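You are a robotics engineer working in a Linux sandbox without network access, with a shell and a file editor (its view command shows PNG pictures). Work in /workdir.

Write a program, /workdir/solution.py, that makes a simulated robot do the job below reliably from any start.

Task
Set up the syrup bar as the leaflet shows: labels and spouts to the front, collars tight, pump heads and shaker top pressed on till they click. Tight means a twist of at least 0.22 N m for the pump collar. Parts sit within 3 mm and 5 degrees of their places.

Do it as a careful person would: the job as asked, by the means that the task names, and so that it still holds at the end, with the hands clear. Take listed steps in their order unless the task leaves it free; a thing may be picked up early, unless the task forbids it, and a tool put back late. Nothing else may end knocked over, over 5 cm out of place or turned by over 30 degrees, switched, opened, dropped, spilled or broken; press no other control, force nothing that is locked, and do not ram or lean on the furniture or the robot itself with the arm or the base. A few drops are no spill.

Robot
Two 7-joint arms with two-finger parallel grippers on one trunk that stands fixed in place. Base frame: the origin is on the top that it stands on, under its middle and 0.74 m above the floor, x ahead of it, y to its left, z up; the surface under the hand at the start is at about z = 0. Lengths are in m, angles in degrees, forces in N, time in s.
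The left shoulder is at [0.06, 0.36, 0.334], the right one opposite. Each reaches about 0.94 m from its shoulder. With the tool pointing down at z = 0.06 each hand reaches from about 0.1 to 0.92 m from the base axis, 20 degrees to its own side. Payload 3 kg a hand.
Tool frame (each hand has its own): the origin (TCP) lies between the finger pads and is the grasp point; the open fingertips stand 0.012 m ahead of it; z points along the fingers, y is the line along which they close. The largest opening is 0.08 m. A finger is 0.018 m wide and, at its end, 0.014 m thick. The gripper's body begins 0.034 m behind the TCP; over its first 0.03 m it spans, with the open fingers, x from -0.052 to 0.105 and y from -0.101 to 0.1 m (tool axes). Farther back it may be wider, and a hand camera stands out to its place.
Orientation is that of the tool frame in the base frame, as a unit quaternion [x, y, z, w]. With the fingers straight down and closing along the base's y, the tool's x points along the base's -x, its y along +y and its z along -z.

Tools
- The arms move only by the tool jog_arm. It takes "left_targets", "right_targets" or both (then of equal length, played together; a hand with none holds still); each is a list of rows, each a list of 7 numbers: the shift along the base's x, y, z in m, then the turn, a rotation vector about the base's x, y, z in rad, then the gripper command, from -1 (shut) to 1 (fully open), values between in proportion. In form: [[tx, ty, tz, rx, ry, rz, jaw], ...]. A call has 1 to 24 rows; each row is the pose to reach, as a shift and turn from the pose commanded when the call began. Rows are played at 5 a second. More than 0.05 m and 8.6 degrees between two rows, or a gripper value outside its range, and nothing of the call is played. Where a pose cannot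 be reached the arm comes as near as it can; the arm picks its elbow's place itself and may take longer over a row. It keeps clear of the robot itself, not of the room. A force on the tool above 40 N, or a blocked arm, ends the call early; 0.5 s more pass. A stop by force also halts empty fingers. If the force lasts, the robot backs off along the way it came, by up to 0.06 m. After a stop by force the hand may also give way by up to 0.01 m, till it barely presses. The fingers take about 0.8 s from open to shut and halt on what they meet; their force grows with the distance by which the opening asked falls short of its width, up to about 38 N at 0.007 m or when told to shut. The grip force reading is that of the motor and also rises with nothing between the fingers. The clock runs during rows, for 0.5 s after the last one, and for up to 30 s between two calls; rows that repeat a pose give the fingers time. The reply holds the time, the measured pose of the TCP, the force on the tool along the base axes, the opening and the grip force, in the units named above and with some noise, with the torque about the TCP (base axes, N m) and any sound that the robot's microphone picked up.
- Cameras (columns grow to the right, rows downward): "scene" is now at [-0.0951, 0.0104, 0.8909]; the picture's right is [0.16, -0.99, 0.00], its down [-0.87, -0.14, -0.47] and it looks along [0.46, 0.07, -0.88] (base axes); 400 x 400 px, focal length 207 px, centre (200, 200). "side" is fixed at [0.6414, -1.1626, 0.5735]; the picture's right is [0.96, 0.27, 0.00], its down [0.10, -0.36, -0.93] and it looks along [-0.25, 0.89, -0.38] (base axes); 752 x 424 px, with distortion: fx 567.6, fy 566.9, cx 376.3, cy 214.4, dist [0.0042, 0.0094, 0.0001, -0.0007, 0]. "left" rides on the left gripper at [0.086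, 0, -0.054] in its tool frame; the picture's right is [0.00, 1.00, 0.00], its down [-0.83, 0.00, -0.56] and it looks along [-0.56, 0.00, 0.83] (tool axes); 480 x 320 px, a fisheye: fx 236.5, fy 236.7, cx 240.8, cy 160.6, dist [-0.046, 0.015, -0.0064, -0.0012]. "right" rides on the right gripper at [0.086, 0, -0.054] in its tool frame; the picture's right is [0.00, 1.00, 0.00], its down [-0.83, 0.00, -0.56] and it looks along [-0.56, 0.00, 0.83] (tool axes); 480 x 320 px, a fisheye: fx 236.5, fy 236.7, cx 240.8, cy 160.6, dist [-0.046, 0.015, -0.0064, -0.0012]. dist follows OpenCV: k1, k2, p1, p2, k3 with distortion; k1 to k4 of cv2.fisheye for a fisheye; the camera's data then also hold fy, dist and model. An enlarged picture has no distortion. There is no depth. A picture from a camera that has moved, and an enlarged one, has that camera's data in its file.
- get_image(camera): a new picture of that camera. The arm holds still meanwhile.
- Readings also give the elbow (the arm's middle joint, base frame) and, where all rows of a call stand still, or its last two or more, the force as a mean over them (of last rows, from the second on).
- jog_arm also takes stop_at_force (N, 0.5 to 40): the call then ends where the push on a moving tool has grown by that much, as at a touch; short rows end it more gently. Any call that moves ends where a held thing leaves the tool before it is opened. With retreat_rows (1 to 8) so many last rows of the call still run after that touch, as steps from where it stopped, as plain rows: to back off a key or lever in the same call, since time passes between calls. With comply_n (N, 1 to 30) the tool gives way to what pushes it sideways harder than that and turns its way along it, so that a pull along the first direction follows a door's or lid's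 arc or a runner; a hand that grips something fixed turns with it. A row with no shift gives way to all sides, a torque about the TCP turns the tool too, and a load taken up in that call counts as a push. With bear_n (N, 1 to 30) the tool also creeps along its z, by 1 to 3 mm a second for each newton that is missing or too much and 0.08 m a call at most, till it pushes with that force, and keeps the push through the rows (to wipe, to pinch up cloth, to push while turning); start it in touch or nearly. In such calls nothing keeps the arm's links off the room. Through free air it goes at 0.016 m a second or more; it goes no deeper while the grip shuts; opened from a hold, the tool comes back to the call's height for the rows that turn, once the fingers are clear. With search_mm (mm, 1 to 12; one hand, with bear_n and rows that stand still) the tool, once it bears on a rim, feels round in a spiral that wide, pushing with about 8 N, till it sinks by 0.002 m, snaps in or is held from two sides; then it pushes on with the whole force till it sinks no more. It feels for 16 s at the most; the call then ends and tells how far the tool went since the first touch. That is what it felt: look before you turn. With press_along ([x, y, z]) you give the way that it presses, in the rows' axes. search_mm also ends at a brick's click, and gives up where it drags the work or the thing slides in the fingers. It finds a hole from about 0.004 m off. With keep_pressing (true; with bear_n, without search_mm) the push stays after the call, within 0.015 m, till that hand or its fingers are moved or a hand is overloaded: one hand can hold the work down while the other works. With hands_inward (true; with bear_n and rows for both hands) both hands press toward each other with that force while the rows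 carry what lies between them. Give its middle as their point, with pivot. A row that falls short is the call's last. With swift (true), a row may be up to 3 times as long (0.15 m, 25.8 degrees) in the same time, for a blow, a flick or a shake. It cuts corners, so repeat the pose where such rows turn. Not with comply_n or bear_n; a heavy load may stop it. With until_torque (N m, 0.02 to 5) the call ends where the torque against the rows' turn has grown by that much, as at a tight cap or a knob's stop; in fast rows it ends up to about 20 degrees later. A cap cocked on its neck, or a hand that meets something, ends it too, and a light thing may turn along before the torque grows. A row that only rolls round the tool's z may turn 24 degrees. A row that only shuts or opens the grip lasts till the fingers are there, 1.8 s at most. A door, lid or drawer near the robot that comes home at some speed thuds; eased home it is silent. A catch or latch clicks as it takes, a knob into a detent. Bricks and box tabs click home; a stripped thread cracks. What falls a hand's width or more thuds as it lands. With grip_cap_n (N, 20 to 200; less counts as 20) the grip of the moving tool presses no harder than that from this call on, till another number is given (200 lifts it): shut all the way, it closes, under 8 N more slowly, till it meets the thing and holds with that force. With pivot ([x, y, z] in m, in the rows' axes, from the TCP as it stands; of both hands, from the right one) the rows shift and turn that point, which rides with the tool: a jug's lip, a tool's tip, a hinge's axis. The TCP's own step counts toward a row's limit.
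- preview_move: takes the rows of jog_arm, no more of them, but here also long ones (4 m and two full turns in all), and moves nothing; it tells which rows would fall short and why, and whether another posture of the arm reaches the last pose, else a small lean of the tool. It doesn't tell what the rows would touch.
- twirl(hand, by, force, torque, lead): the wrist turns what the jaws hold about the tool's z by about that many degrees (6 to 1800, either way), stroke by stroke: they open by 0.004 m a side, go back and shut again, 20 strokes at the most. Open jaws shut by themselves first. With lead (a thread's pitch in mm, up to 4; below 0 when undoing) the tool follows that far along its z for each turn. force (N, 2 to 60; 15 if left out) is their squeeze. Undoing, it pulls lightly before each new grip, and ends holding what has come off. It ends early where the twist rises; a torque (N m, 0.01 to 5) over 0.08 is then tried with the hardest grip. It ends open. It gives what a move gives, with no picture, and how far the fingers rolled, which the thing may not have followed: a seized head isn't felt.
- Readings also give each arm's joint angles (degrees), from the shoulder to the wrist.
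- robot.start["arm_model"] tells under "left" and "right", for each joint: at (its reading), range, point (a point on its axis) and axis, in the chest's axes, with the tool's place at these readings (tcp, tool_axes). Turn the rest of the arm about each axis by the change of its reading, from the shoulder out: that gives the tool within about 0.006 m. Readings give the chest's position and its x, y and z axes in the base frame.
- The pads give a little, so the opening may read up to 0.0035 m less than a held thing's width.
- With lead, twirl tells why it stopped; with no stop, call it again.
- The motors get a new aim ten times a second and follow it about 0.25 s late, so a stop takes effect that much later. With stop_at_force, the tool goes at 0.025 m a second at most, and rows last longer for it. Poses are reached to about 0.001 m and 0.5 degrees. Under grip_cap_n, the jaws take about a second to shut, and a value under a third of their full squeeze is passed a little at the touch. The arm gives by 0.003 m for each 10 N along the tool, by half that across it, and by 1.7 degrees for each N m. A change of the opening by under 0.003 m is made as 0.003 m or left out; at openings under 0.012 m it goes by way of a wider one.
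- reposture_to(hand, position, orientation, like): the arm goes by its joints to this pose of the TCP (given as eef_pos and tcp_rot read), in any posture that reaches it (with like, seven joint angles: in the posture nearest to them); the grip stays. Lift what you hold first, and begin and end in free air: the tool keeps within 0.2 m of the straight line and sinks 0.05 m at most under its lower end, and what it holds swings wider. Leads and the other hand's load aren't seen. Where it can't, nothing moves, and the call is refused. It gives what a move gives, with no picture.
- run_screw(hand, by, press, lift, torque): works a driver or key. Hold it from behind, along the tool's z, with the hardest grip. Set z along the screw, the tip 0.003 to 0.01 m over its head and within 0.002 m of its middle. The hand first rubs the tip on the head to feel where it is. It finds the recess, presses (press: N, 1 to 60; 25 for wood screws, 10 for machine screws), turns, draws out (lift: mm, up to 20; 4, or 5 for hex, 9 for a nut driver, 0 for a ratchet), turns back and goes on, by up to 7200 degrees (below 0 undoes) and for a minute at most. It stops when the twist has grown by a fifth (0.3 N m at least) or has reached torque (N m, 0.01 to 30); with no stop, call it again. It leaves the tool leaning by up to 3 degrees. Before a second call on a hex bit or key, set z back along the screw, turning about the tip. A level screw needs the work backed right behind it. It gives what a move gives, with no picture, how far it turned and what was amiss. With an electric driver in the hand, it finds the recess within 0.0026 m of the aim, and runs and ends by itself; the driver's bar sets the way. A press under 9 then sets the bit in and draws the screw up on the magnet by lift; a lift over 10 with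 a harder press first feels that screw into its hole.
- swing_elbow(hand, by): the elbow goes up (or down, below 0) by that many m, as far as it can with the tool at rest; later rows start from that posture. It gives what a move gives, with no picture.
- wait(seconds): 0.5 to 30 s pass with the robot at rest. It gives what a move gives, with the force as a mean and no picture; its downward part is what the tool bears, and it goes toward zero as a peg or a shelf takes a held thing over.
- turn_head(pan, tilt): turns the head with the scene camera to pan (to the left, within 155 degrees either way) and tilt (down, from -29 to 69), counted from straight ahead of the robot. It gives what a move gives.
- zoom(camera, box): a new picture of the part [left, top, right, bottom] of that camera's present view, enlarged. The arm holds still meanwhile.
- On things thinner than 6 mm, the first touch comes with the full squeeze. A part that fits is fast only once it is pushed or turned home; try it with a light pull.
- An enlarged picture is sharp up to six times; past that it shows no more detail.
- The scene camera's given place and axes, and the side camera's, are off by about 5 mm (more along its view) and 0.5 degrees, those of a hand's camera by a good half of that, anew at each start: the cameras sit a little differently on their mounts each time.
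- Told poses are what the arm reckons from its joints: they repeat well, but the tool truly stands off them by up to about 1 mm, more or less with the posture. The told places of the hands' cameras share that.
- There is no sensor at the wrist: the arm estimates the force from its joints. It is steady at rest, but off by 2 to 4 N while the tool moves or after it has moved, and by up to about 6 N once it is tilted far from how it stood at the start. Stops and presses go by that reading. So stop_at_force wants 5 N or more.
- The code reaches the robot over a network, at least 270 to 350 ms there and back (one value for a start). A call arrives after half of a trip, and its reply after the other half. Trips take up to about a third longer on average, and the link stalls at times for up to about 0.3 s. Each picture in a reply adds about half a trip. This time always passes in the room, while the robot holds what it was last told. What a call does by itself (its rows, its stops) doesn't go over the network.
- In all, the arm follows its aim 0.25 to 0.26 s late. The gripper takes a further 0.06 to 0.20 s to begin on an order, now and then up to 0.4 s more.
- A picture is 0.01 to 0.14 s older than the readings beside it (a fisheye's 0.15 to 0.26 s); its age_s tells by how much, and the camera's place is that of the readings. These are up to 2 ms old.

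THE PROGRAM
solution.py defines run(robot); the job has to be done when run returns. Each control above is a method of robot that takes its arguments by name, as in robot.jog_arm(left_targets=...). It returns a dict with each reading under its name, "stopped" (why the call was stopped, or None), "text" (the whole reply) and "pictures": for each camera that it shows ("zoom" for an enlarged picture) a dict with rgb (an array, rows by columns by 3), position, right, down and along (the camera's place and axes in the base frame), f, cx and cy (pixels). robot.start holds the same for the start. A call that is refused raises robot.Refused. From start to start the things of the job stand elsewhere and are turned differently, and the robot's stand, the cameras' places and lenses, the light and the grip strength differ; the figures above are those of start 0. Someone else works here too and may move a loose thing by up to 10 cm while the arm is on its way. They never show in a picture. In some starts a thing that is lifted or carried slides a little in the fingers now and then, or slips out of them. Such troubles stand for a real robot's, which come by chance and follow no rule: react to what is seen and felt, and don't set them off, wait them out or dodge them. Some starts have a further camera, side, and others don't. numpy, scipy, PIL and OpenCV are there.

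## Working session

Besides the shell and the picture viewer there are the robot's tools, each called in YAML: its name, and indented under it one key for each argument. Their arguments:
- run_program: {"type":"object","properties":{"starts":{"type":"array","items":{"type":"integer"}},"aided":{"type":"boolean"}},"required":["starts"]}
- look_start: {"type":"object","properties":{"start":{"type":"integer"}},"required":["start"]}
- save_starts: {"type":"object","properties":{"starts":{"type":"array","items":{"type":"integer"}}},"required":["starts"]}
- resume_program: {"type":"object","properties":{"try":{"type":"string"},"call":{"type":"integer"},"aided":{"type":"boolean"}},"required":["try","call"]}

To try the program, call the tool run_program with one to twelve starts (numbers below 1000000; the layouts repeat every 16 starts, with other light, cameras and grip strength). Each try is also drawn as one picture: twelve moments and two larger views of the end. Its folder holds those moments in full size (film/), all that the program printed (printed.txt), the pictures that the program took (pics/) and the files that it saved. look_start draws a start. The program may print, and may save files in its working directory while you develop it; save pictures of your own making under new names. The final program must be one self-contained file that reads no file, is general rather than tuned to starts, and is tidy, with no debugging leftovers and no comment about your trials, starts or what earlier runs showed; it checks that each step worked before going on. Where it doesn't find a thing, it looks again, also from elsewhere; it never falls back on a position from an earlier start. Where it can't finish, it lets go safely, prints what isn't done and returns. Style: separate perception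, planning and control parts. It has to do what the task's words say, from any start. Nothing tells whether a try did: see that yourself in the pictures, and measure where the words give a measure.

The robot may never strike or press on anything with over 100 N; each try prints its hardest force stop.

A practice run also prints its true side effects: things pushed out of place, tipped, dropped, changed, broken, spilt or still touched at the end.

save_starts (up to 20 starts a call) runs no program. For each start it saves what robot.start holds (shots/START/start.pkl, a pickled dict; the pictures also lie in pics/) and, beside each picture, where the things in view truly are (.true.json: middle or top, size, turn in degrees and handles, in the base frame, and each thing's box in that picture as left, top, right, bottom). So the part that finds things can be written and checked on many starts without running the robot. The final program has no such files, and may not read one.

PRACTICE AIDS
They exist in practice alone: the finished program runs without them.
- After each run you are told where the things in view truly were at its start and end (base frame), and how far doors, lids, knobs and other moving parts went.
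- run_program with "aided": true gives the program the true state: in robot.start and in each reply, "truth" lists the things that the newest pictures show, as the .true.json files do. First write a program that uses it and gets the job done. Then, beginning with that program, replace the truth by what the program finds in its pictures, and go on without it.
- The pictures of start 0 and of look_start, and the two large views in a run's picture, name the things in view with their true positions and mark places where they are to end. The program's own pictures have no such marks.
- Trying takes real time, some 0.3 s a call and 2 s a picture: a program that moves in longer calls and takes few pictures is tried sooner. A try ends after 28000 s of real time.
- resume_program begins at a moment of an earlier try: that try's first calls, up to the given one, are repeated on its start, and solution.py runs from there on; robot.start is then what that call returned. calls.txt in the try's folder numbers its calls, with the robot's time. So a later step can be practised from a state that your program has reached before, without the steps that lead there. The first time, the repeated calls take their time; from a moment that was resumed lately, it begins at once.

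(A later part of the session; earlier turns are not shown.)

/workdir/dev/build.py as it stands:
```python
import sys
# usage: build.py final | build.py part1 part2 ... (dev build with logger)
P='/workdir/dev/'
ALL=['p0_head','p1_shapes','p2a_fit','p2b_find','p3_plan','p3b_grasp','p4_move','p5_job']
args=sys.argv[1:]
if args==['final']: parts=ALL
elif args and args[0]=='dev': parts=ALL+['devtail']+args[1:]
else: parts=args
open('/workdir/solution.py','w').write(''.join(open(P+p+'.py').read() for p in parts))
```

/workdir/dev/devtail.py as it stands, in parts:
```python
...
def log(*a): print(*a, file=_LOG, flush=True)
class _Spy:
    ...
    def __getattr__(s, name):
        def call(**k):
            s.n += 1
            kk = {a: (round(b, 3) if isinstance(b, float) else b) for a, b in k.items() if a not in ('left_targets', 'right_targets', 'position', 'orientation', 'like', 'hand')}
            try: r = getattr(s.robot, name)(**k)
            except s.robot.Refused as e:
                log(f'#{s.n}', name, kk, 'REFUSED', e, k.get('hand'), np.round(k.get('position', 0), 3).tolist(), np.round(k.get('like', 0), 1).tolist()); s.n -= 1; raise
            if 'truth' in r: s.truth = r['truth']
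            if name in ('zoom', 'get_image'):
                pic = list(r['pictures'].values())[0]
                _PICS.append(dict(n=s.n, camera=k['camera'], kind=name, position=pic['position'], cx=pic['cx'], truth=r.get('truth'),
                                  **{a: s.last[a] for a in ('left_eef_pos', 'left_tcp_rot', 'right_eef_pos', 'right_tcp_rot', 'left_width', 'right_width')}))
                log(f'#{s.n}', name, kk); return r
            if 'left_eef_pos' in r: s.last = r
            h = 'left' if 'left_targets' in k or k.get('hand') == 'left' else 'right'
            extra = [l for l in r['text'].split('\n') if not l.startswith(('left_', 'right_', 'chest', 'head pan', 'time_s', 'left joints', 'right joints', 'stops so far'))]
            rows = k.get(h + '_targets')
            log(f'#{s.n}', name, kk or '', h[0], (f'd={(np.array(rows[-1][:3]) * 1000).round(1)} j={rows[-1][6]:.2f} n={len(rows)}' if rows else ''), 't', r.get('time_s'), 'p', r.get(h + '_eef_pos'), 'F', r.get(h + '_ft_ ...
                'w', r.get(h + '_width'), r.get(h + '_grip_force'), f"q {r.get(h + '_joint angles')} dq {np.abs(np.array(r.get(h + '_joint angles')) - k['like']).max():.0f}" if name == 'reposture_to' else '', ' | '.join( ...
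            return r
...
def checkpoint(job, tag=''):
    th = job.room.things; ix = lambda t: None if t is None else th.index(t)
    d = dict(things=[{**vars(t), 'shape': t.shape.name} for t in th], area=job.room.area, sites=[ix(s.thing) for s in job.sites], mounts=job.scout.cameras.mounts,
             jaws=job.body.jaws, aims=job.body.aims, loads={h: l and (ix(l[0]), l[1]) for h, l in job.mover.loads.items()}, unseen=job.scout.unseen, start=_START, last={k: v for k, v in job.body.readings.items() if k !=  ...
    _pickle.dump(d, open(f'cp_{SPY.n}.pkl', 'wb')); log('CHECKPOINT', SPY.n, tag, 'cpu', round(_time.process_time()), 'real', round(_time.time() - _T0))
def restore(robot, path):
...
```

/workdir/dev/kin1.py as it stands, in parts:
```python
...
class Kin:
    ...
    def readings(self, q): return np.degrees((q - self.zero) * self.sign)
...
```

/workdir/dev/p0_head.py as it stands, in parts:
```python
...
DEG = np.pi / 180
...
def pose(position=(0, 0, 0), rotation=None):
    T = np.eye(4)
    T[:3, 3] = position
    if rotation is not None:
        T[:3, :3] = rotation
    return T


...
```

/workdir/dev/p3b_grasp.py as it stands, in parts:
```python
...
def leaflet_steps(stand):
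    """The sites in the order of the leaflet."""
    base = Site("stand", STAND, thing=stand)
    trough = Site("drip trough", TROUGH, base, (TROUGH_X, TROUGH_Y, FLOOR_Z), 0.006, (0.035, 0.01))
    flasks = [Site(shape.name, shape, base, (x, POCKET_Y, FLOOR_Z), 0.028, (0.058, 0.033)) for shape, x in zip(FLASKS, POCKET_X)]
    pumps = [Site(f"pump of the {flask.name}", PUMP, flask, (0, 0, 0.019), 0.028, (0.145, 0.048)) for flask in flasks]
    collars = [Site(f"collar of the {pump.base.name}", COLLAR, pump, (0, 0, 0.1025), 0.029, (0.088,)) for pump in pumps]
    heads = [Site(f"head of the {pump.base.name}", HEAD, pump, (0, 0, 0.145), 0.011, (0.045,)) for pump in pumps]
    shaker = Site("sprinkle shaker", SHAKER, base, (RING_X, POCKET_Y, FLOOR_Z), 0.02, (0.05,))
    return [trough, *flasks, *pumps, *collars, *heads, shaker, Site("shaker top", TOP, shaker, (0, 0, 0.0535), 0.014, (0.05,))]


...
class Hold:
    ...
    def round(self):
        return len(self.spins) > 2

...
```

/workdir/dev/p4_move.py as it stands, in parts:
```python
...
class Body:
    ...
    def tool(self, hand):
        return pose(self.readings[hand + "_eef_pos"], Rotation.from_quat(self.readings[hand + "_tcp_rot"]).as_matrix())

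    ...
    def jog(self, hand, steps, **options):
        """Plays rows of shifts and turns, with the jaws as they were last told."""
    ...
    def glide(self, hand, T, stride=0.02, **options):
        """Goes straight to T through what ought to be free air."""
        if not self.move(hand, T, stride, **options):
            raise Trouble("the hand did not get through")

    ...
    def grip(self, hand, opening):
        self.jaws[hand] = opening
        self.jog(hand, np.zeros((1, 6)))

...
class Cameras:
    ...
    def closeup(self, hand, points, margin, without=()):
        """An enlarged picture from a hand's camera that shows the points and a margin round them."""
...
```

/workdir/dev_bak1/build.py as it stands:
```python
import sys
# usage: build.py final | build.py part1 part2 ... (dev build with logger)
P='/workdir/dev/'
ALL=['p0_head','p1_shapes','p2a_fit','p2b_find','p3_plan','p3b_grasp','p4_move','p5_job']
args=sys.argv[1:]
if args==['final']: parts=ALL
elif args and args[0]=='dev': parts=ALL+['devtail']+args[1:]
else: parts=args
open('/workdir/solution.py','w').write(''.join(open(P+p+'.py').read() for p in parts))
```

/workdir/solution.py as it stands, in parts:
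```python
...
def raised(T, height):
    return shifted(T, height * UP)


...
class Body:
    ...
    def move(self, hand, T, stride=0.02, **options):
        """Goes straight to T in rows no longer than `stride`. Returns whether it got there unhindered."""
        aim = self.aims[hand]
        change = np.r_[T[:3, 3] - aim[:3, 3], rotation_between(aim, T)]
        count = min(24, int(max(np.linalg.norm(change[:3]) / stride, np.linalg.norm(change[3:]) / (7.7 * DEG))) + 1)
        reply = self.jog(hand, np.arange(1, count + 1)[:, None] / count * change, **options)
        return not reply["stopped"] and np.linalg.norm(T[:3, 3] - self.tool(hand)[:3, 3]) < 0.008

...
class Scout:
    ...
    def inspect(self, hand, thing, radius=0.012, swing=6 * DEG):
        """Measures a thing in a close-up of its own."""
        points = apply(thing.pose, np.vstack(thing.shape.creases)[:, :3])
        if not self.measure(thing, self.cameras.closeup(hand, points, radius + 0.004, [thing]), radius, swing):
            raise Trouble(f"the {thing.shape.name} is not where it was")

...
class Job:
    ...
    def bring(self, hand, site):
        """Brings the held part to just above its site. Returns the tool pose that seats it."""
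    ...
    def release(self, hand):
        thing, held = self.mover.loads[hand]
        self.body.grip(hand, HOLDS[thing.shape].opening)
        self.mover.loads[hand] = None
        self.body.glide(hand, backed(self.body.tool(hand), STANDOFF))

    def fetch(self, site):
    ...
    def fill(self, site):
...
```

View /workdir/v/a.png

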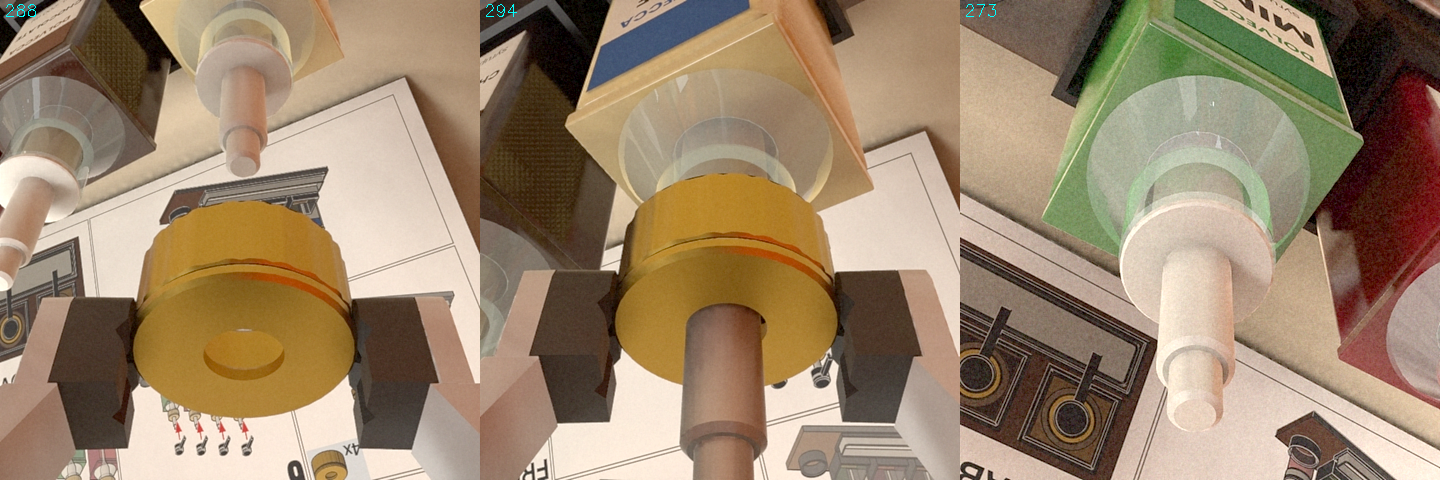

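```bash
cd /workdir; cat > dev/x1.py <<'EOF'

def experiment(robot):
    job = restore(robot, '/workdir/runs/015_start0/cp_293.pkl'); b = job.body; site = job.sites[9]; hand = 'left'
    def look():
        job.scout.cameras.closeup(hand, site.pose[None, :3, 3], 0.04)
        log('   truth', [(t['name'], t['centre'], t['yaw'], t['tilt']) for t in SPY.truth if abs(t['centre'][1] - .188) < .01 and t['centre'][0] > .44], 'q7', b.readings['left_joint angles'][6])
    look()
    for k in range(6):
        r = b.call('twirl', hand=hand, by=270, force=15, torque=0.3, lead=3); look()
        if 'twist' in r['text'] and k > 2: pass
EOF
python3 dev/build.py dev x1
```

```text
(no output)
```

resume_program:
  try: "015_start0"
  call: 293
  aided: true

```text
start 0: the program ran to its end; ended at 733 s after 13 calls; force stops 0; side effects: none; picture: runs/016_start0/film.png
truly, at the start (base frame, m): syrup stand middle [0.432, 0.036, 0.022], turned -90.0 degrees; drip trough middle [0.323, 0.049, 0.01], turned -90.0 degrees; cake batter syrup flask middle [0.605, 0.294, 0.068], turned 87.0 degrees; pump middle [0.488, -0.254, 0.084], turned -92.0 degrees; chocolate syrup flask middle [0.335, 0.304, 0.068], turned 155.0 degrees; pump middle [0.486, -0.306, 0.084], turned -92.0 degrees; raspberry syrup flask middle [0.313, 0.541, 0.068], turned 54.0 degrees; pump middle [0.485, -0.358, 0.084], turned -92.0 degrees; mint syrup flask middle [0.101, 0.201, 0.068], turned -18.0 degrees; pump middle [0.483, -0.41, 0.084], turned -92.0 degrees; sprinkle shaker middle [0.418, 0.443, 0.034], turned -180.0 degrees; pump collar middle [0.208, -0.178, 0.009], turned -122.0 degrees; pump head middle [0.353, -0.217, 0.011], turned -10.0 degrees; pump collar middle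 [0.258, -0.303, 0.009], turned -68.0 degrees; pump head middle [0.384, -0.378, 0.011], turned 140.0 degrees; pump collar middle [0.179, -0.299, 0.009], turned -75.0 degrees
truly, at the end (base frame, m): syrup stand middle [0.432, 0.036, 0.022], turned -90.0 degrees; drip trough middle [0.398, 0.073, 0.026], turned -90.0 degrees; cake batter syrup flask middle [0.458, 0.187, 0.084], turned -91.0 degrees; pump middle [0.458, 0.187, 0.113], turned -59.0 degrees; chocolate syrup flask middle [0.457, 0.112, 0.084], turned -89.0 degrees; pump middle [0.457, 0.112, 0.113], turned -24.0 degrees; raspberry syrup flask middle [0.457, 0.035, 0.084], turned -91.0 degrees; pump middle [0.457, 0.036, 0.113], turned -30.0 degrees; mint syrup flask middle [0.457, -0.04, 0.084], turned -90.0 degrees; pump middle [0.457, -0.04, 0.113], turned -47.0 degrees; sprinkle shaker middle [0.418, 0.443, 0.034], turned -180.0 degrees; pump collar middle [0.458, 0.187, 0.147], turned 107.0 degrees; pump head middle [0.353, -0.217, 0.011], turned -10.0 degrees; pump collar middle [0.258, -0.303, 0.009], turned -68.0 degrees; pump head middle [0.384, -0.378, 0.011], turned 140.0 degrees; pump collar middle [0.179, -0.299, 0.009], turned -75.0 degrees
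```

```bash
cd /workdir; grep -v "zoom {" runs/016_start0/log.txt | cut -c1-700
```

```text
   truth [('cake batter syrup flask', [0.457, 0.188, 0.084], -91.0, 0), ('pump', [0.458, 0.188, 0.113], -60.0, 0), ('pump collar', [0.458, 0.187, 0.162], -63.0, 0)] q7 -6.6
#295 twirl {'by': 270, 'force': 15, 'torque': 0.3, 'lead': 3} l  t 623.6 p [0.4573, 0.1876, 0.1708] F [-0.5, 0.7, 1.0] T [0.14, -0.16, -0.08] w 0.056 0.1  fingers rolled: 270.0 | strokes: 3
   truth [('cake batter syrup flask', [0.457, 0.188, 0.084], -91.0, 0), ('pump', [0.457, 0.187, 0.113], -59.0, 0), ('pump collar', [0.457, 0.188, 0.153], 27.0, 0)] q7 -97.1
#297 twirl {'by': 270, 'force': 15, 'torque': 0.3, 'lead': 3} l  t 644.0 p [0.4572, 0.1874, 0.1684] F [-1.4, 0.2, 0.9] T [-0.04, -0.14, -0.03] w 0.0552 0.0  fingers rolled: 270.0 | strokes: 3
   truth [('cake batter syrup flask', [0.458, 0.188, 0.084], -92.0, 0), ('pump', [0.458, 0.187, 0.113], -60.0, 0), ('pump collar', [0.458, 0.188, 0.151], 118.0, 0)] q7 -187.1
#299 twirl {'by': 270, 'force': 15, 'torque': 0.3, 'lead': 3} l  t 673.3 p [0.4578, 0.1878, 0.1657] F [-0.3, 0.3, 0.0] T [0.02, -0.09, -0.05] w 0.0552 0.1  fingers rolled: 270.0 | strokes: 3
   truth [('cake batter syrup flask', [0.458, 0.188, 0.084], -93.0, 0), ('pump', [0.458, 0.187, 0.113], -60.0, 0), ('pump collar', [0.458, 0.188, 0.148], -153.0, 0)] q7 -97.9
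#301 twirl {'by': 270, 'force': 15, 'torque': 0.3, 'lead': 3} l  t 702.0 p [0.4571, 0.1875, 0.1655] F [0.5, 1.3, 0.4] T [-0.1, -0.11, 0.0] w 0.0552 0.1  fingers rolled: 137.0 | strokes: 4 | stopped: the twist at the wrist rose to the torque asked for
   truth [('cake batter syrup flask', [0.458, 0.188, 0.084], -91.0, 0), ('pump', [0.458, 0.187, 0.113], -59.0, 0), ('pump collar', [0.458, 0.188, 0.147], 108.0, 0)] q7 -5.9
#303 twirl {'by': 270, 'force': 15, 'torque': 0.3, 'lead': 3} l  t 717.5 p [0.4571, 0.1875, 0.1654] F [-1.2, 0.1, -0.3] T [0.06, -0.14, -0.14] w 0.0544 0.0  fingers rolled: 23.0 | strokes: 2 | stopped: the twist at the wrist rose to the torque asked for
   truth [('cake batter syrup flask', [0.457, 0.187, 0.084], -90.0, 0), ('pump', [0.457, 0.187, 0.113], -58.0, 0), ('pump collar', [0.457, 0.187, 0.147], 108.0, 0)] q7 -37.4
#305 twirl {'by': 270, 'force': 15, 'torque': 0.3, 'lead': 3} l  t 732.8 p [0.4578, 0.1879, 0.1656] F [-0.2, 0.3, -0.1] T [0.02, -0.19, -0.07] w 0.0544 0.1  fingers rolled: 23.0 | strokes: 2 | stopped: the twist at the wrist rose to the torque asked for
   truth [('cake batter syrup flask', [0.458, 0.187, 0.084], -91.0, 0), ('pump', [0.458, 0.187, 0.113], -59.0, 0), ('pump collar', [0.458, 0.187, 0.147], 107.0, 0)] q7 -68.3
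REAL 184 cpu 1
```

```bash
cd /workdir
cat > dev/x1.py <<'EOF'

def experiment(robot):
    job = restore(robot, '/workdir/runs/015_start0/cp_293.pkl'); b = job.body; site = job.sites[9]; hand = 'left'
    def look():
        job.scout.cameras.closeup(hand, site.pose[None, :3, 3], 0.04)
        log('   truth', [(t['name'], t['centre'][2], t['yaw'], t['tilt']) for t in SPY.truth if abs(t['centre'][1] - .188) < .01 and t['centre'][0] > .44], 'q7', b.readings['left_joint angles'][6])
    b.call('wait', seconds=0.5); b.aims[hand] = b.tool(hand)
    look()
    b.grip(hand, .046); T = b.tool(hand).copy(); T[2, 3] = .167; b.glide(hand, T, stop_at_force=8); look()
    r = b.call('twirl', hand=hand, by=1260, force=15, torque=0.22, lead=3); look(); log({k: v for k, v in r.items() if not k.startswith(('left', 'right', 'truth', 'text'))})
    for torque in (0.3, 0.4, 0.55):
        r = b.call('twirl', hand=hand, by=90, force=15, torque=torque, lead=3); look()
    b.aims[hand] = b.tool(hand); b.jaws[hand] = .05
    b.jog(hand, [[0, 0, 0, 0, 0, 20 * DEG]]); b.jog(hand, [[0, 0, 0, 0, 0, -2 * DEG]]);  b.jog(hand, [[0, 0, 0, 0, 0, -2 * DEG]])
    b.grip(hand, 0)
    for k in range(8):
        b.jog(hand, [[0, 0, 0, 0, 0, -2 * DEG]] * 3); look()
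    b.grip(hand, .05)
    for torque in (0.8, 1.2):
        r = b.call('twirl', hand=hand, by=90, force=15, torque=torque, lead=3); look()
EOF
python3 dev/build.py dev x1
```

```text
(no output)
```

resume_program:
  try: "015_start0"
  call: 293
  aided: true

```text
start 0: the program ran to its end; ended at 765 s after 38 calls; force stops 0; side effects: none; picture: runs/017_start0/film.png
truly, at the start (base frame, m): syrup stand middle [0.432, 0.036, 0.022], turned -90.0 degrees; drip trough middle [0.323, 0.049, 0.01], turned -90.0 degrees; cake batter syrup flask middle [0.605, 0.294, 0.068], turned 87.0 degrees; pump middle [0.488, -0.254, 0.084], turned -92.0 degrees; chocolate syrup flask middle [0.335, 0.304, 0.068], turned 155.0 degrees; pump middle [0.486, -0.306, 0.084], turned -92.0 degrees; raspberry syrup flask middle [0.313, 0.541, 0.068], turned 54.0 degrees; pump middle [0.485, -0.358, 0.084], turned -92.0 degrees; mint syrup flask middle [0.101, 0.201, 0.068], turned -18.0 degrees; pump middle [0.483, -0.41, 0.084], turned -92.0 degrees; sprinkle shaker middle [0.418, 0.443, 0.034], turned -180.0 degrees; pump collar middle [0.208, -0.178, 0.009], turned -122.0 degrees; pump head middle [0.353, -0.217, 0.011], turned -10.0 degrees; pump collar middle [0.258, -0.303, 0.009], turned -68.0 degrees; pump head middle [0.384, -0.378, 0.011], turned 140.0 degrees; pump collar middle [0.179, -0.299, 0.009], turned -75.0 degrees
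truly, at the end (base frame, m): syrup stand middle [0.432, 0.036, 0.022], turned -90.0 degrees; drip trough middle [0.398, 0.073, 0.026], turned -90.0 degrees; cake batter syrup flask middle [0.458, 0.188, 0.084], turned -93.0 degrees; pump middle [0.458, 0.187, 0.113], turned -64.0 degrees; chocolate syrup flask middle [0.457, 0.112, 0.084], turned -89.0 degrees; pump middle [0.457, 0.112, 0.113], turned -24.0 degrees; raspberry syrup flask middle [0.457, 0.035, 0.084], turned -91.0 degrees; pump middle [0.457, 0.036, 0.113], turned -30.0 degrees; mint syrup flask middle [0.457, -0.04, 0.084], turned -90.0 degrees; pump middle [0.457, -0.04, 0.113], turned -47.0 degrees; sprinkle shaker middle [0.418, 0.443, 0.034], turned -180.0 degrees; pump collar middle [0.458, 0.188, 0.147], turned -80.0 degrees; pump head middle [0.353, -0.217, 0.011], turned -10.0 degrees; pump collar middle [0.258, -0.303, 0.009], turned -68.0 degrees; pump head middle [0.384, -0.378, 0.011], turned 140.0 degrees; pump collar middle [0.179, -0.299, 0.009], turned -75.0 degrees
```

```bash
cd /workdir; grep -v "zoom {" runs/017_start0/log.txt | cut -c1-400
```

```text
#294 wait {'seconds': 0.5} r  t 598.4 p [0.4237, -0.3602, 0.8426] F [0.0, -0.4, 0.7] T [0.09, 0.15, -0.22] w 0.0296 0.1  
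   truth [('cake batter syrup flask', 0.084, -91.0, 0), ('pump', 0.113, -60.0, 0), ('pump collar', 0.162, -63.0, 0)] q7 -6.9
#296 jog_arm  l d=[0. 0. 0.] j=0.15 n=1 t 600.1 p [0.4578, 0.1872, 0.1753] F [-0.5, 0.0, 1.1] T [-0.01, -0.14, 0.03] w 0.046 0.1  
#297 jog_arm {'stop_at_force': 8} l d=[ 0.1  0.  -8.4] j=0.15 n=1 t 601.3 p [0.4579, 0.1872, 0.1665] F [0.2, 1.1, 1.5] T [-0.09, -0.15, 0.03] w 0.046 0.1  
   truth [('cake batter syrup flask', 0.084, -91.0, 0), ('pump', 0.113, -60.0, 0), ('pump collar', 0.154, -63.0, 0)] q7 -7.2
#299 twirl {'by': 1260, 'force': 15, 'torque': 0.22, 'lead': 3} l  t 663.8 p [0.4577, 0.1871, 0.1616] F [-1.3, 0.6, 1.3] T [0.06, -0.13, 0.05] w 0.0556 0.0  fingers rolled: 731.0 | strokes: 7 | stopped: the twist at the wrist rose to the torque asked for
   truth [('cake batter syrup flask', 0.084, -92.0, 0), ('pump', 0.113, -62.0, 0), ('pump collar', 0.147, -71.0, 0)] q7 -33.5
{'stopped': 'the twist at the wrist rose to the torque asked for', 'time_s': 663.8, 'chest position': [0.0001, -0.0002, 0.334], 'chest axes': [[1.0, 0.0, 0.0], [0.0, 1.0, 0.0], [0.0, 0.0, 1.0]], 'head pan, tilt': [0.0, 62.0], 'fingers rolled': 731.0, 'strokes': 7, 'pictures': {}}
#301 twirl {'by': 90, 'force': 15, 'torque': 0.3, 'lead': 3} l  t 677.5 p [0.4576, 0.1871, 0.1615] F [-1.1, 1.0, 0.5] T [-0.11, -0.07, -0.09] w 0.0552 0.1  fingers rolled: 8.0 | strokes: 2 | stopped: the twist at the wrist rose to the torque asked for
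   truth [('cake batter syrup flask', 0.084, -90.0, 0), ('pump', 0.113, -60.0, 0), ('pump collar', 0.147, -71.0, 0)] q7 -44.6
#303 twirl {'by': 90, 'force': 15, 'torque': 0.4, 'lead': 3} l  t 687.2 p [0.4575, 0.1874, 0.1612] F [-0.7, 0.6, 0.7] T [0.0, -0.13, -0.09] w 0.0552 0.1  fingers rolled: 90.0 | strokes: 2
   truth [('cake batter syrup flask', 0.084, -93.0, 0), ('pump', 0.113, -63.0, 0), ('pump collar', 0.147, -75.0, 0)] q7 -134.7
#305 twirl {'by': 90, 'force': 15, 'torque': 0.55, 'lead': 3} l  t 704.0 p [0.4576, 0.1877, 0.1607] F [-0.7, 0.6, 1.3] T [0.03, -0.13, -0.16] w 0.0552 0.1  fingers rolled: 90.0 | strokes: 2
   truth [('cake batter syrup flask', 0.084, -93.0, 0), ('pump', 0.113, -63.0, 0), ('pump collar', 0.147, -75.0, 0)] q7 -164.2
#307 jog_arm  l d=[0. 0. 0.] j=0.25 n=1 t 706.0 p [0.4575, 0.1873, 0.1606] F [-0.4, -0.4, 0.0] T [0.16, -0.09, -0.09] w 0.0504 0.0  
#308 jog_arm  l d=[0. 0. 0.] j=0.25 n=1 t 707.0 p [0.4575, 0.1873, 0.1606] F [-0.4, 0.4, 0.5] T [-0.04, -0.12, -0.04] w 0.0504 0.1  
#309 jog_arm  l d=[0. 0. 0.] j=0.25 n=1 t 708.0 p [0.4575, 0.1873, 0.1605] F [-0.5, 0.0, 0.3] T [0.05, -0.12, -0.02] w 0.0504 0.0  
#310 jog_arm  l d=[0. 0. 0.] j=-1.00 n=1 t 709.8 p [0.4575, 0.1875, 0.1605] F [-0.5, 0.5, 0.4] T [0.01, -0.12, 0.0] w 0.036 37.6  
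#311 jog_arm  l d=[0. 0. 0.] j=-1.00 n=3 t 711.2 p [0.4575, 0.1876, 0.1605] F [-0.1, 1.3, 0.7] T [-0.04, -0.06, 0.2] w 0.0356 37.5  
   truth [('cake batter syrup flask', 0.084, -93.0, 0), ('pump', 0.113, -63.0, 0), ('pump collar', 0.147, -75.0, 0)] q7 -149.6
#313 jog_arm  l d=[0. 0. 0.] j=-1.00 n=3 t 713.0 p [0.4575, 0.1876, 0.1605] F [0.2, 1.4, 0.7] T [-0.02, -0.01, 0.12] w 0.0356 37.6  
   truth [('cake batter syrup flask', 0.084, -93.0, 0), ('pump', 0.113, -63.0, 0), ('pump collar', 0.147, -76.0, 0)] q7 -151.6
#315 jog_arm  l d=[0. 0. 0.] j=-1.00 n=3 t 714.9 p [0.4576, 0.1877, 0.1605] F [0.4, 0.0, -0.7] T [0.07, -0.14, 0.33] w 0.0356 36.4  
   truth [('cake batter syrup flask', 0.084, -93.0, 0), ('pump', 0.113, -63.0, 0), ('pump collar', 0.147, -76.0, 0)] q7 -153.7
#317 jog_arm  l d=[0. 0. 0.] j=-1.00 n=3 t 716.8 p [0.4577, 0.1877, 0.1605] F [0.2, 0.7, -0.7] T [0.18, -0.13, 0.22] w 0.0356 36.7  
   truth [('cake batter syrup flask', 0.084, -93.0, 0), ('pump', 0.113, -63.0, 0), ('pump collar', 0.147, -76.0, 0)] q7 -155.6
#319 jog_arm  l d=[0. 0. 0.] j=-1.00 n=3 t 718.7 p [0.4578, 0.1877, 0.1606] F [0.1, 0.5, 0.5] T [-0.2, -0.07, 0.29] w 0.0356 36.8  
   truth [('cake batter syrup flask', 0.084, -93.0, 0), ('pump', 0.113, -63.0, 0), ('pump collar', 0.147, -77.0, 0)] q7 -157.7
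#321 jog_arm  l d=[0. 0. 0.] j=-1.00 n=3 t 720.6 p [0.4579, 0.1877, 0.1606] F [0.3, -0.3, 0.9] T [-0.14, 0.02, 0.35] w 0.0356 36.4  
   truth [('cake batter syrup flask', 0.084, -93.0, 0), ('pump', 0.113, -64.0, 0), ('pump collar', 0.147, -79.0, 0)] q7 -159.7
#323 jog_arm  l d=[0. 0. 0.] j=-1.00 n=3 t 722.5 p [0.458, 0.1877, 0.1606] F [-0.2, -0.1, 0.8] T [-0.22, 0.07, 0.38] w 0.0356 37.0  
   truth [('cake batter syrup flask', 0.084, -93.0, 0), ('pump', 0.113, -64.0, 0), ('pump collar', 0.147, -79.0, 0)] q7 -161.3
#325 jog_arm  l d=[0. 0. 0.] j=-1.00 n=3 t 724.4 p [0.4582, 0.1877, 0.1605] F [0.9, -0.3, 0.3] T [0.17, -0.12, 0.45] w 0.0356 37.4  
   truth [('cake batter syrup flask', 0.084, -93.0, 0), ('pump', 0.113, -64.0, 0), ('pump collar', 0.147, -80.0, 0)] q7 -163.2
#327 jog_arm  l d=[0. 0. 0.] j=0.25 n=1 t 726.1 p [0.4581, 0.1877, 0.1604] F [-1.3, 0.0, 0.5] T [-0.06, -0.22, -0.03] w 0.0496 0.0  
#328 twirl {'by': 90, 'force': 15, 'torque': 0.8, 'lead': 3} l  t 748.5 p [0.4575, 0.1874, 0.1593] F [-0.7, -0.2, 0.7] T [0.14, -0.1, -0.02] w 0.0552 0.0  fingers rolled: 90.0 | strokes: 2
   truth [('cake batter syrup flask', 0.084, -93.0, 0), ('pump', 0.113, -64.0, 0), ('pump collar', 0.147, -80.0, 0)] q7 -134.2
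#330 twirl {'by': 90, 'force': 15, 'torque': 1.2, 'lead': 3} l  t 764.1 p [0.458, 0.1875, 0.1591] F [-0.5, -0.8, -0.3] T [0.0, -0.09, -0.04] w 0.0552 0.1  fingers rolled: 90.0 | strokes: 2
   truth [('cake batter syrup flask', 0.084, -93.0, 0), ('pump', 0.113, -64.0, 0), ('pump collar', 0.147, -80.0, 0)] q7 -163.4
REAL 135 cpu 1
```

```bash
cd /workdir; cat > dev/x1.py <<'EOF'

def experiment(robot):
    job = restore(robot, '/workdir/runs/015_start0/cp_293.pkl'); b = job.body; site = job.sites[9]; hand = 'left'
    def look(site):
        job.scout.cameras.closeup(hand, site.pose[None, :3, 3], 0.04)
        log('   truth', [(t['name'][:11], t['centre'], t['yaw'], t['tilt']) for t in SPY.truth if np.linalg.norm(t['centre'][:2] - site.pose[:2, 3]) < .03 and 'stand' not in t['name']])
    b.call('wait', seconds=0.5); b.aims[hand] = b.tool(hand)
    thing = job.mover.loads[hand][0]
    for k in range(2):
        site = job.sites[9 + k]
        if k:
            thing, hand = job.fetch(site); seated = job.bring(hand, site)
            b.move(hand, raised(seated, .005), 0.002, stop_at_force=7)
        b.grip(hand, .046); T = b.tool(hand).copy(); T[2, 3] = .167; b.glide(hand, T, stop_at_force=8); look(site)
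        r = b.call('twirl', hand=hand, by=900, force=22, torque=0.3, lead=3.3); look(site)
        b.aims[hand] = b.tool(hand); b.jaws[hand] = .05
        b.call('wait', seconds=1, ); b.grip(hand, 0); b.jog(hand, np.zeros((5, 6)))
        for torque in (.35,) if k == 0 else (.35, .3, .3, .3):
            b.jog(hand, np.arange(1, 25)[:, None] * [0, 0, 0, 0, 0, -1 * DEG], until_torque=torque); b.jog(hand, np.zeros((5, 6))); look(site)
        b.jog(hand, [[0, 0, 0, 0, 0, 3.5 * DEG]] * 3); look(site)
        job.release(hand); site.thing, thing.pose, thing.placed = thing, site.pose, True
        job.scout.inspect(hand, thing, 0.004); checkpoint(job)
    site = job.sites[13]
    thing, hand = job.fetch(site); seated = job.bring(hand, site); checkpoint(job); look(site); log('seated z', seated[2, 3])
    b.move(hand, raised(seated, -.003), 0.002, stop_at_force=7); look(site)
    for f in (8, 14, 20, 28):
        b.jog(hand, np.zeros((5, 6)), bear_n=f, press_along=[0, 0, -1]); look(site)
    job.release(hand); site.thing, thing.pose, thing.placed = thing, site.pose, True
    job.scout.inspect(hand, thing, 0.004); checkpoint(job)
    job.fill(job.sites[17]); checkpoint(job)
    site = job.sites[18]
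    thing, hand = job.fetch(site); seated = job.bring(hand, site); checkpoint(job); look(site); log('seated z', seated[2, 3])
    b.move(hand, raised(seated, -.003), 0.002, stop_at_force=7); look(site)
    for f in (8, 14, 20, 28):
        b.jog(hand, np.zeros((5, 6)), bear_n=f, press_along=[0, 0, -1]); look(site)
    job.release(hand); site.thing, thing.pose, thing.placed = thing, site.pose, True
    job.scout.inspect(hand, thing, 0.004); checkpoint(job)
EOF
sed -i 's/(0, 0, 0.1025), 0.029/(0, 0, 0.1035), 0.028/' dev/p3b_grasp.py
python3 - <<'EOF'
s=open('/workdir/dev/devtail.py').read()
s=s.replace("""h = 'left' if 'left_targets' in k or k.get('hand') == 'left' else 'right'""","""h = s.h = 'left' if 'left_targets' in k or k.get('hand') == 'left' else 'right' if name != 'wait' else getattr(s, '__dict__').get('h', 'left')""")
s=s.replace("""(f'd={(np.array(rows[-1][:3]) * 1000).round(1)} j=""","""(f'd={(np.array(rows[-1][:3]) * 1000).round(1)}{f" r{np.degrees(np.linalg.norm(rows[-1][3:6])):.1f}" if np.linalg.norm(rows[-1][3:6]) > .01 else ""} j=""")
open('/workdir/dev/devtail.py','w').write(s)
EOF
python3 dev/build.py dev x1; python3 -m py_compile solution.py
```

```text
(no output)
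```

resume_program:
  try: "015_start0"
  call: 293
  aided: true

```text
start 0: the program ran to its end; ended at 847 s after 90 calls; force stops 0; side effects: none; picture: runs/018_start0/film.png
truly, at the start (base frame, m): syrup stand middle [0.432, 0.036, 0.022], turned -90.0 degrees; drip trough middle [0.323, 0.049, 0.01], turned -90.0 degrees; cake batter syrup flask middle [0.605, 0.294, 0.068], turned 87.0 degrees; pump middle [0.488, -0.254, 0.084], turned -92.0 degrees; chocolate syrup flask middle [0.335, 0.304, 0.068], turned 155.0 degrees; pump middle [0.486, -0.306, 0.084], turned -92.0 degrees; raspberry syrup flask middle [0.313, 0.541, 0.068], turned 54.0 degrees; pump middle [0.485, -0.358, 0.084], turned -92.0 degrees; mint syrup flask middle [0.101, 0.201, 0.068], turned -18.0 degrees; pump middle [0.483, -0.41, 0.084], turned -92.0 degrees; sprinkle shaker middle [0.418, 0.443, 0.034], turned -180.0 degrees; pump collar middle [0.208, -0.178, 0.009], turned -122.0 degrees; pump head middle [0.353, -0.217, 0.011], turned -10.0 degrees; pump collar middle [0.258, -0.303, 0.009], turned -68.0 degrees; pump head middle [0.384, -0.378, 0.011], turned 140.0 degrees; pump collar middle [0.179, -0.299, 0.009], turned -75.0 degrees
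truly, at the end (base frame, m): syrup stand middle [0.432, 0.036, 0.022], turned -90.0 degrees; drip trough middle [0.398, 0.073, 0.026], turned -90.0 degrees; cake batter syrup flask middle [0.458, 0.188, 0.084], turned -89.0 degrees; pump middle [0.459, 0.188, 0.113], turned -59.0 degrees; chocolate syrup flask middle [0.458, 0.112, 0.084], turned -88.0 degrees; pump middle [0.458, 0.112, 0.113], turned -24.0 degrees; raspberry syrup flask middle [0.457, 0.035, 0.084], turned -91.0 degrees; pump middle [0.457, 0.036, 0.113], turned -30.0 degrees; mint syrup flask middle [0.457, -0.04, 0.084], turned -90.0 degrees; pump middle [0.457, -0.04, 0.113], turned -47.0 degrees; sprinkle shaker middle [0.418, 0.443, 0.034], turned -180.0 degrees; pump collar middle [0.458, 0.188, 0.147], turned -72.0 degrees; pump head middle [0.353, -0.217, 0.011], turned -10.0 degrees; pump collar middle [0.458, 0.112, 0.147], turned -25.0 degrees; pump head middle [0.384, -0.378, 0.011], turned 140.0 degrees; pump collar middle [0.179, -0.299, 0.009], turned -75.0 degrees
~~~~~~~~~~~~^^^^^^^^^^^^^^^^^^^^^^^^^^^^^^^^^^^^^^^^^^^^^^
  File "solution.py", line 1273, in glide
    raise Trouble("the hand did not get through")
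<run_path>.Trouble: the hand did not get through
```

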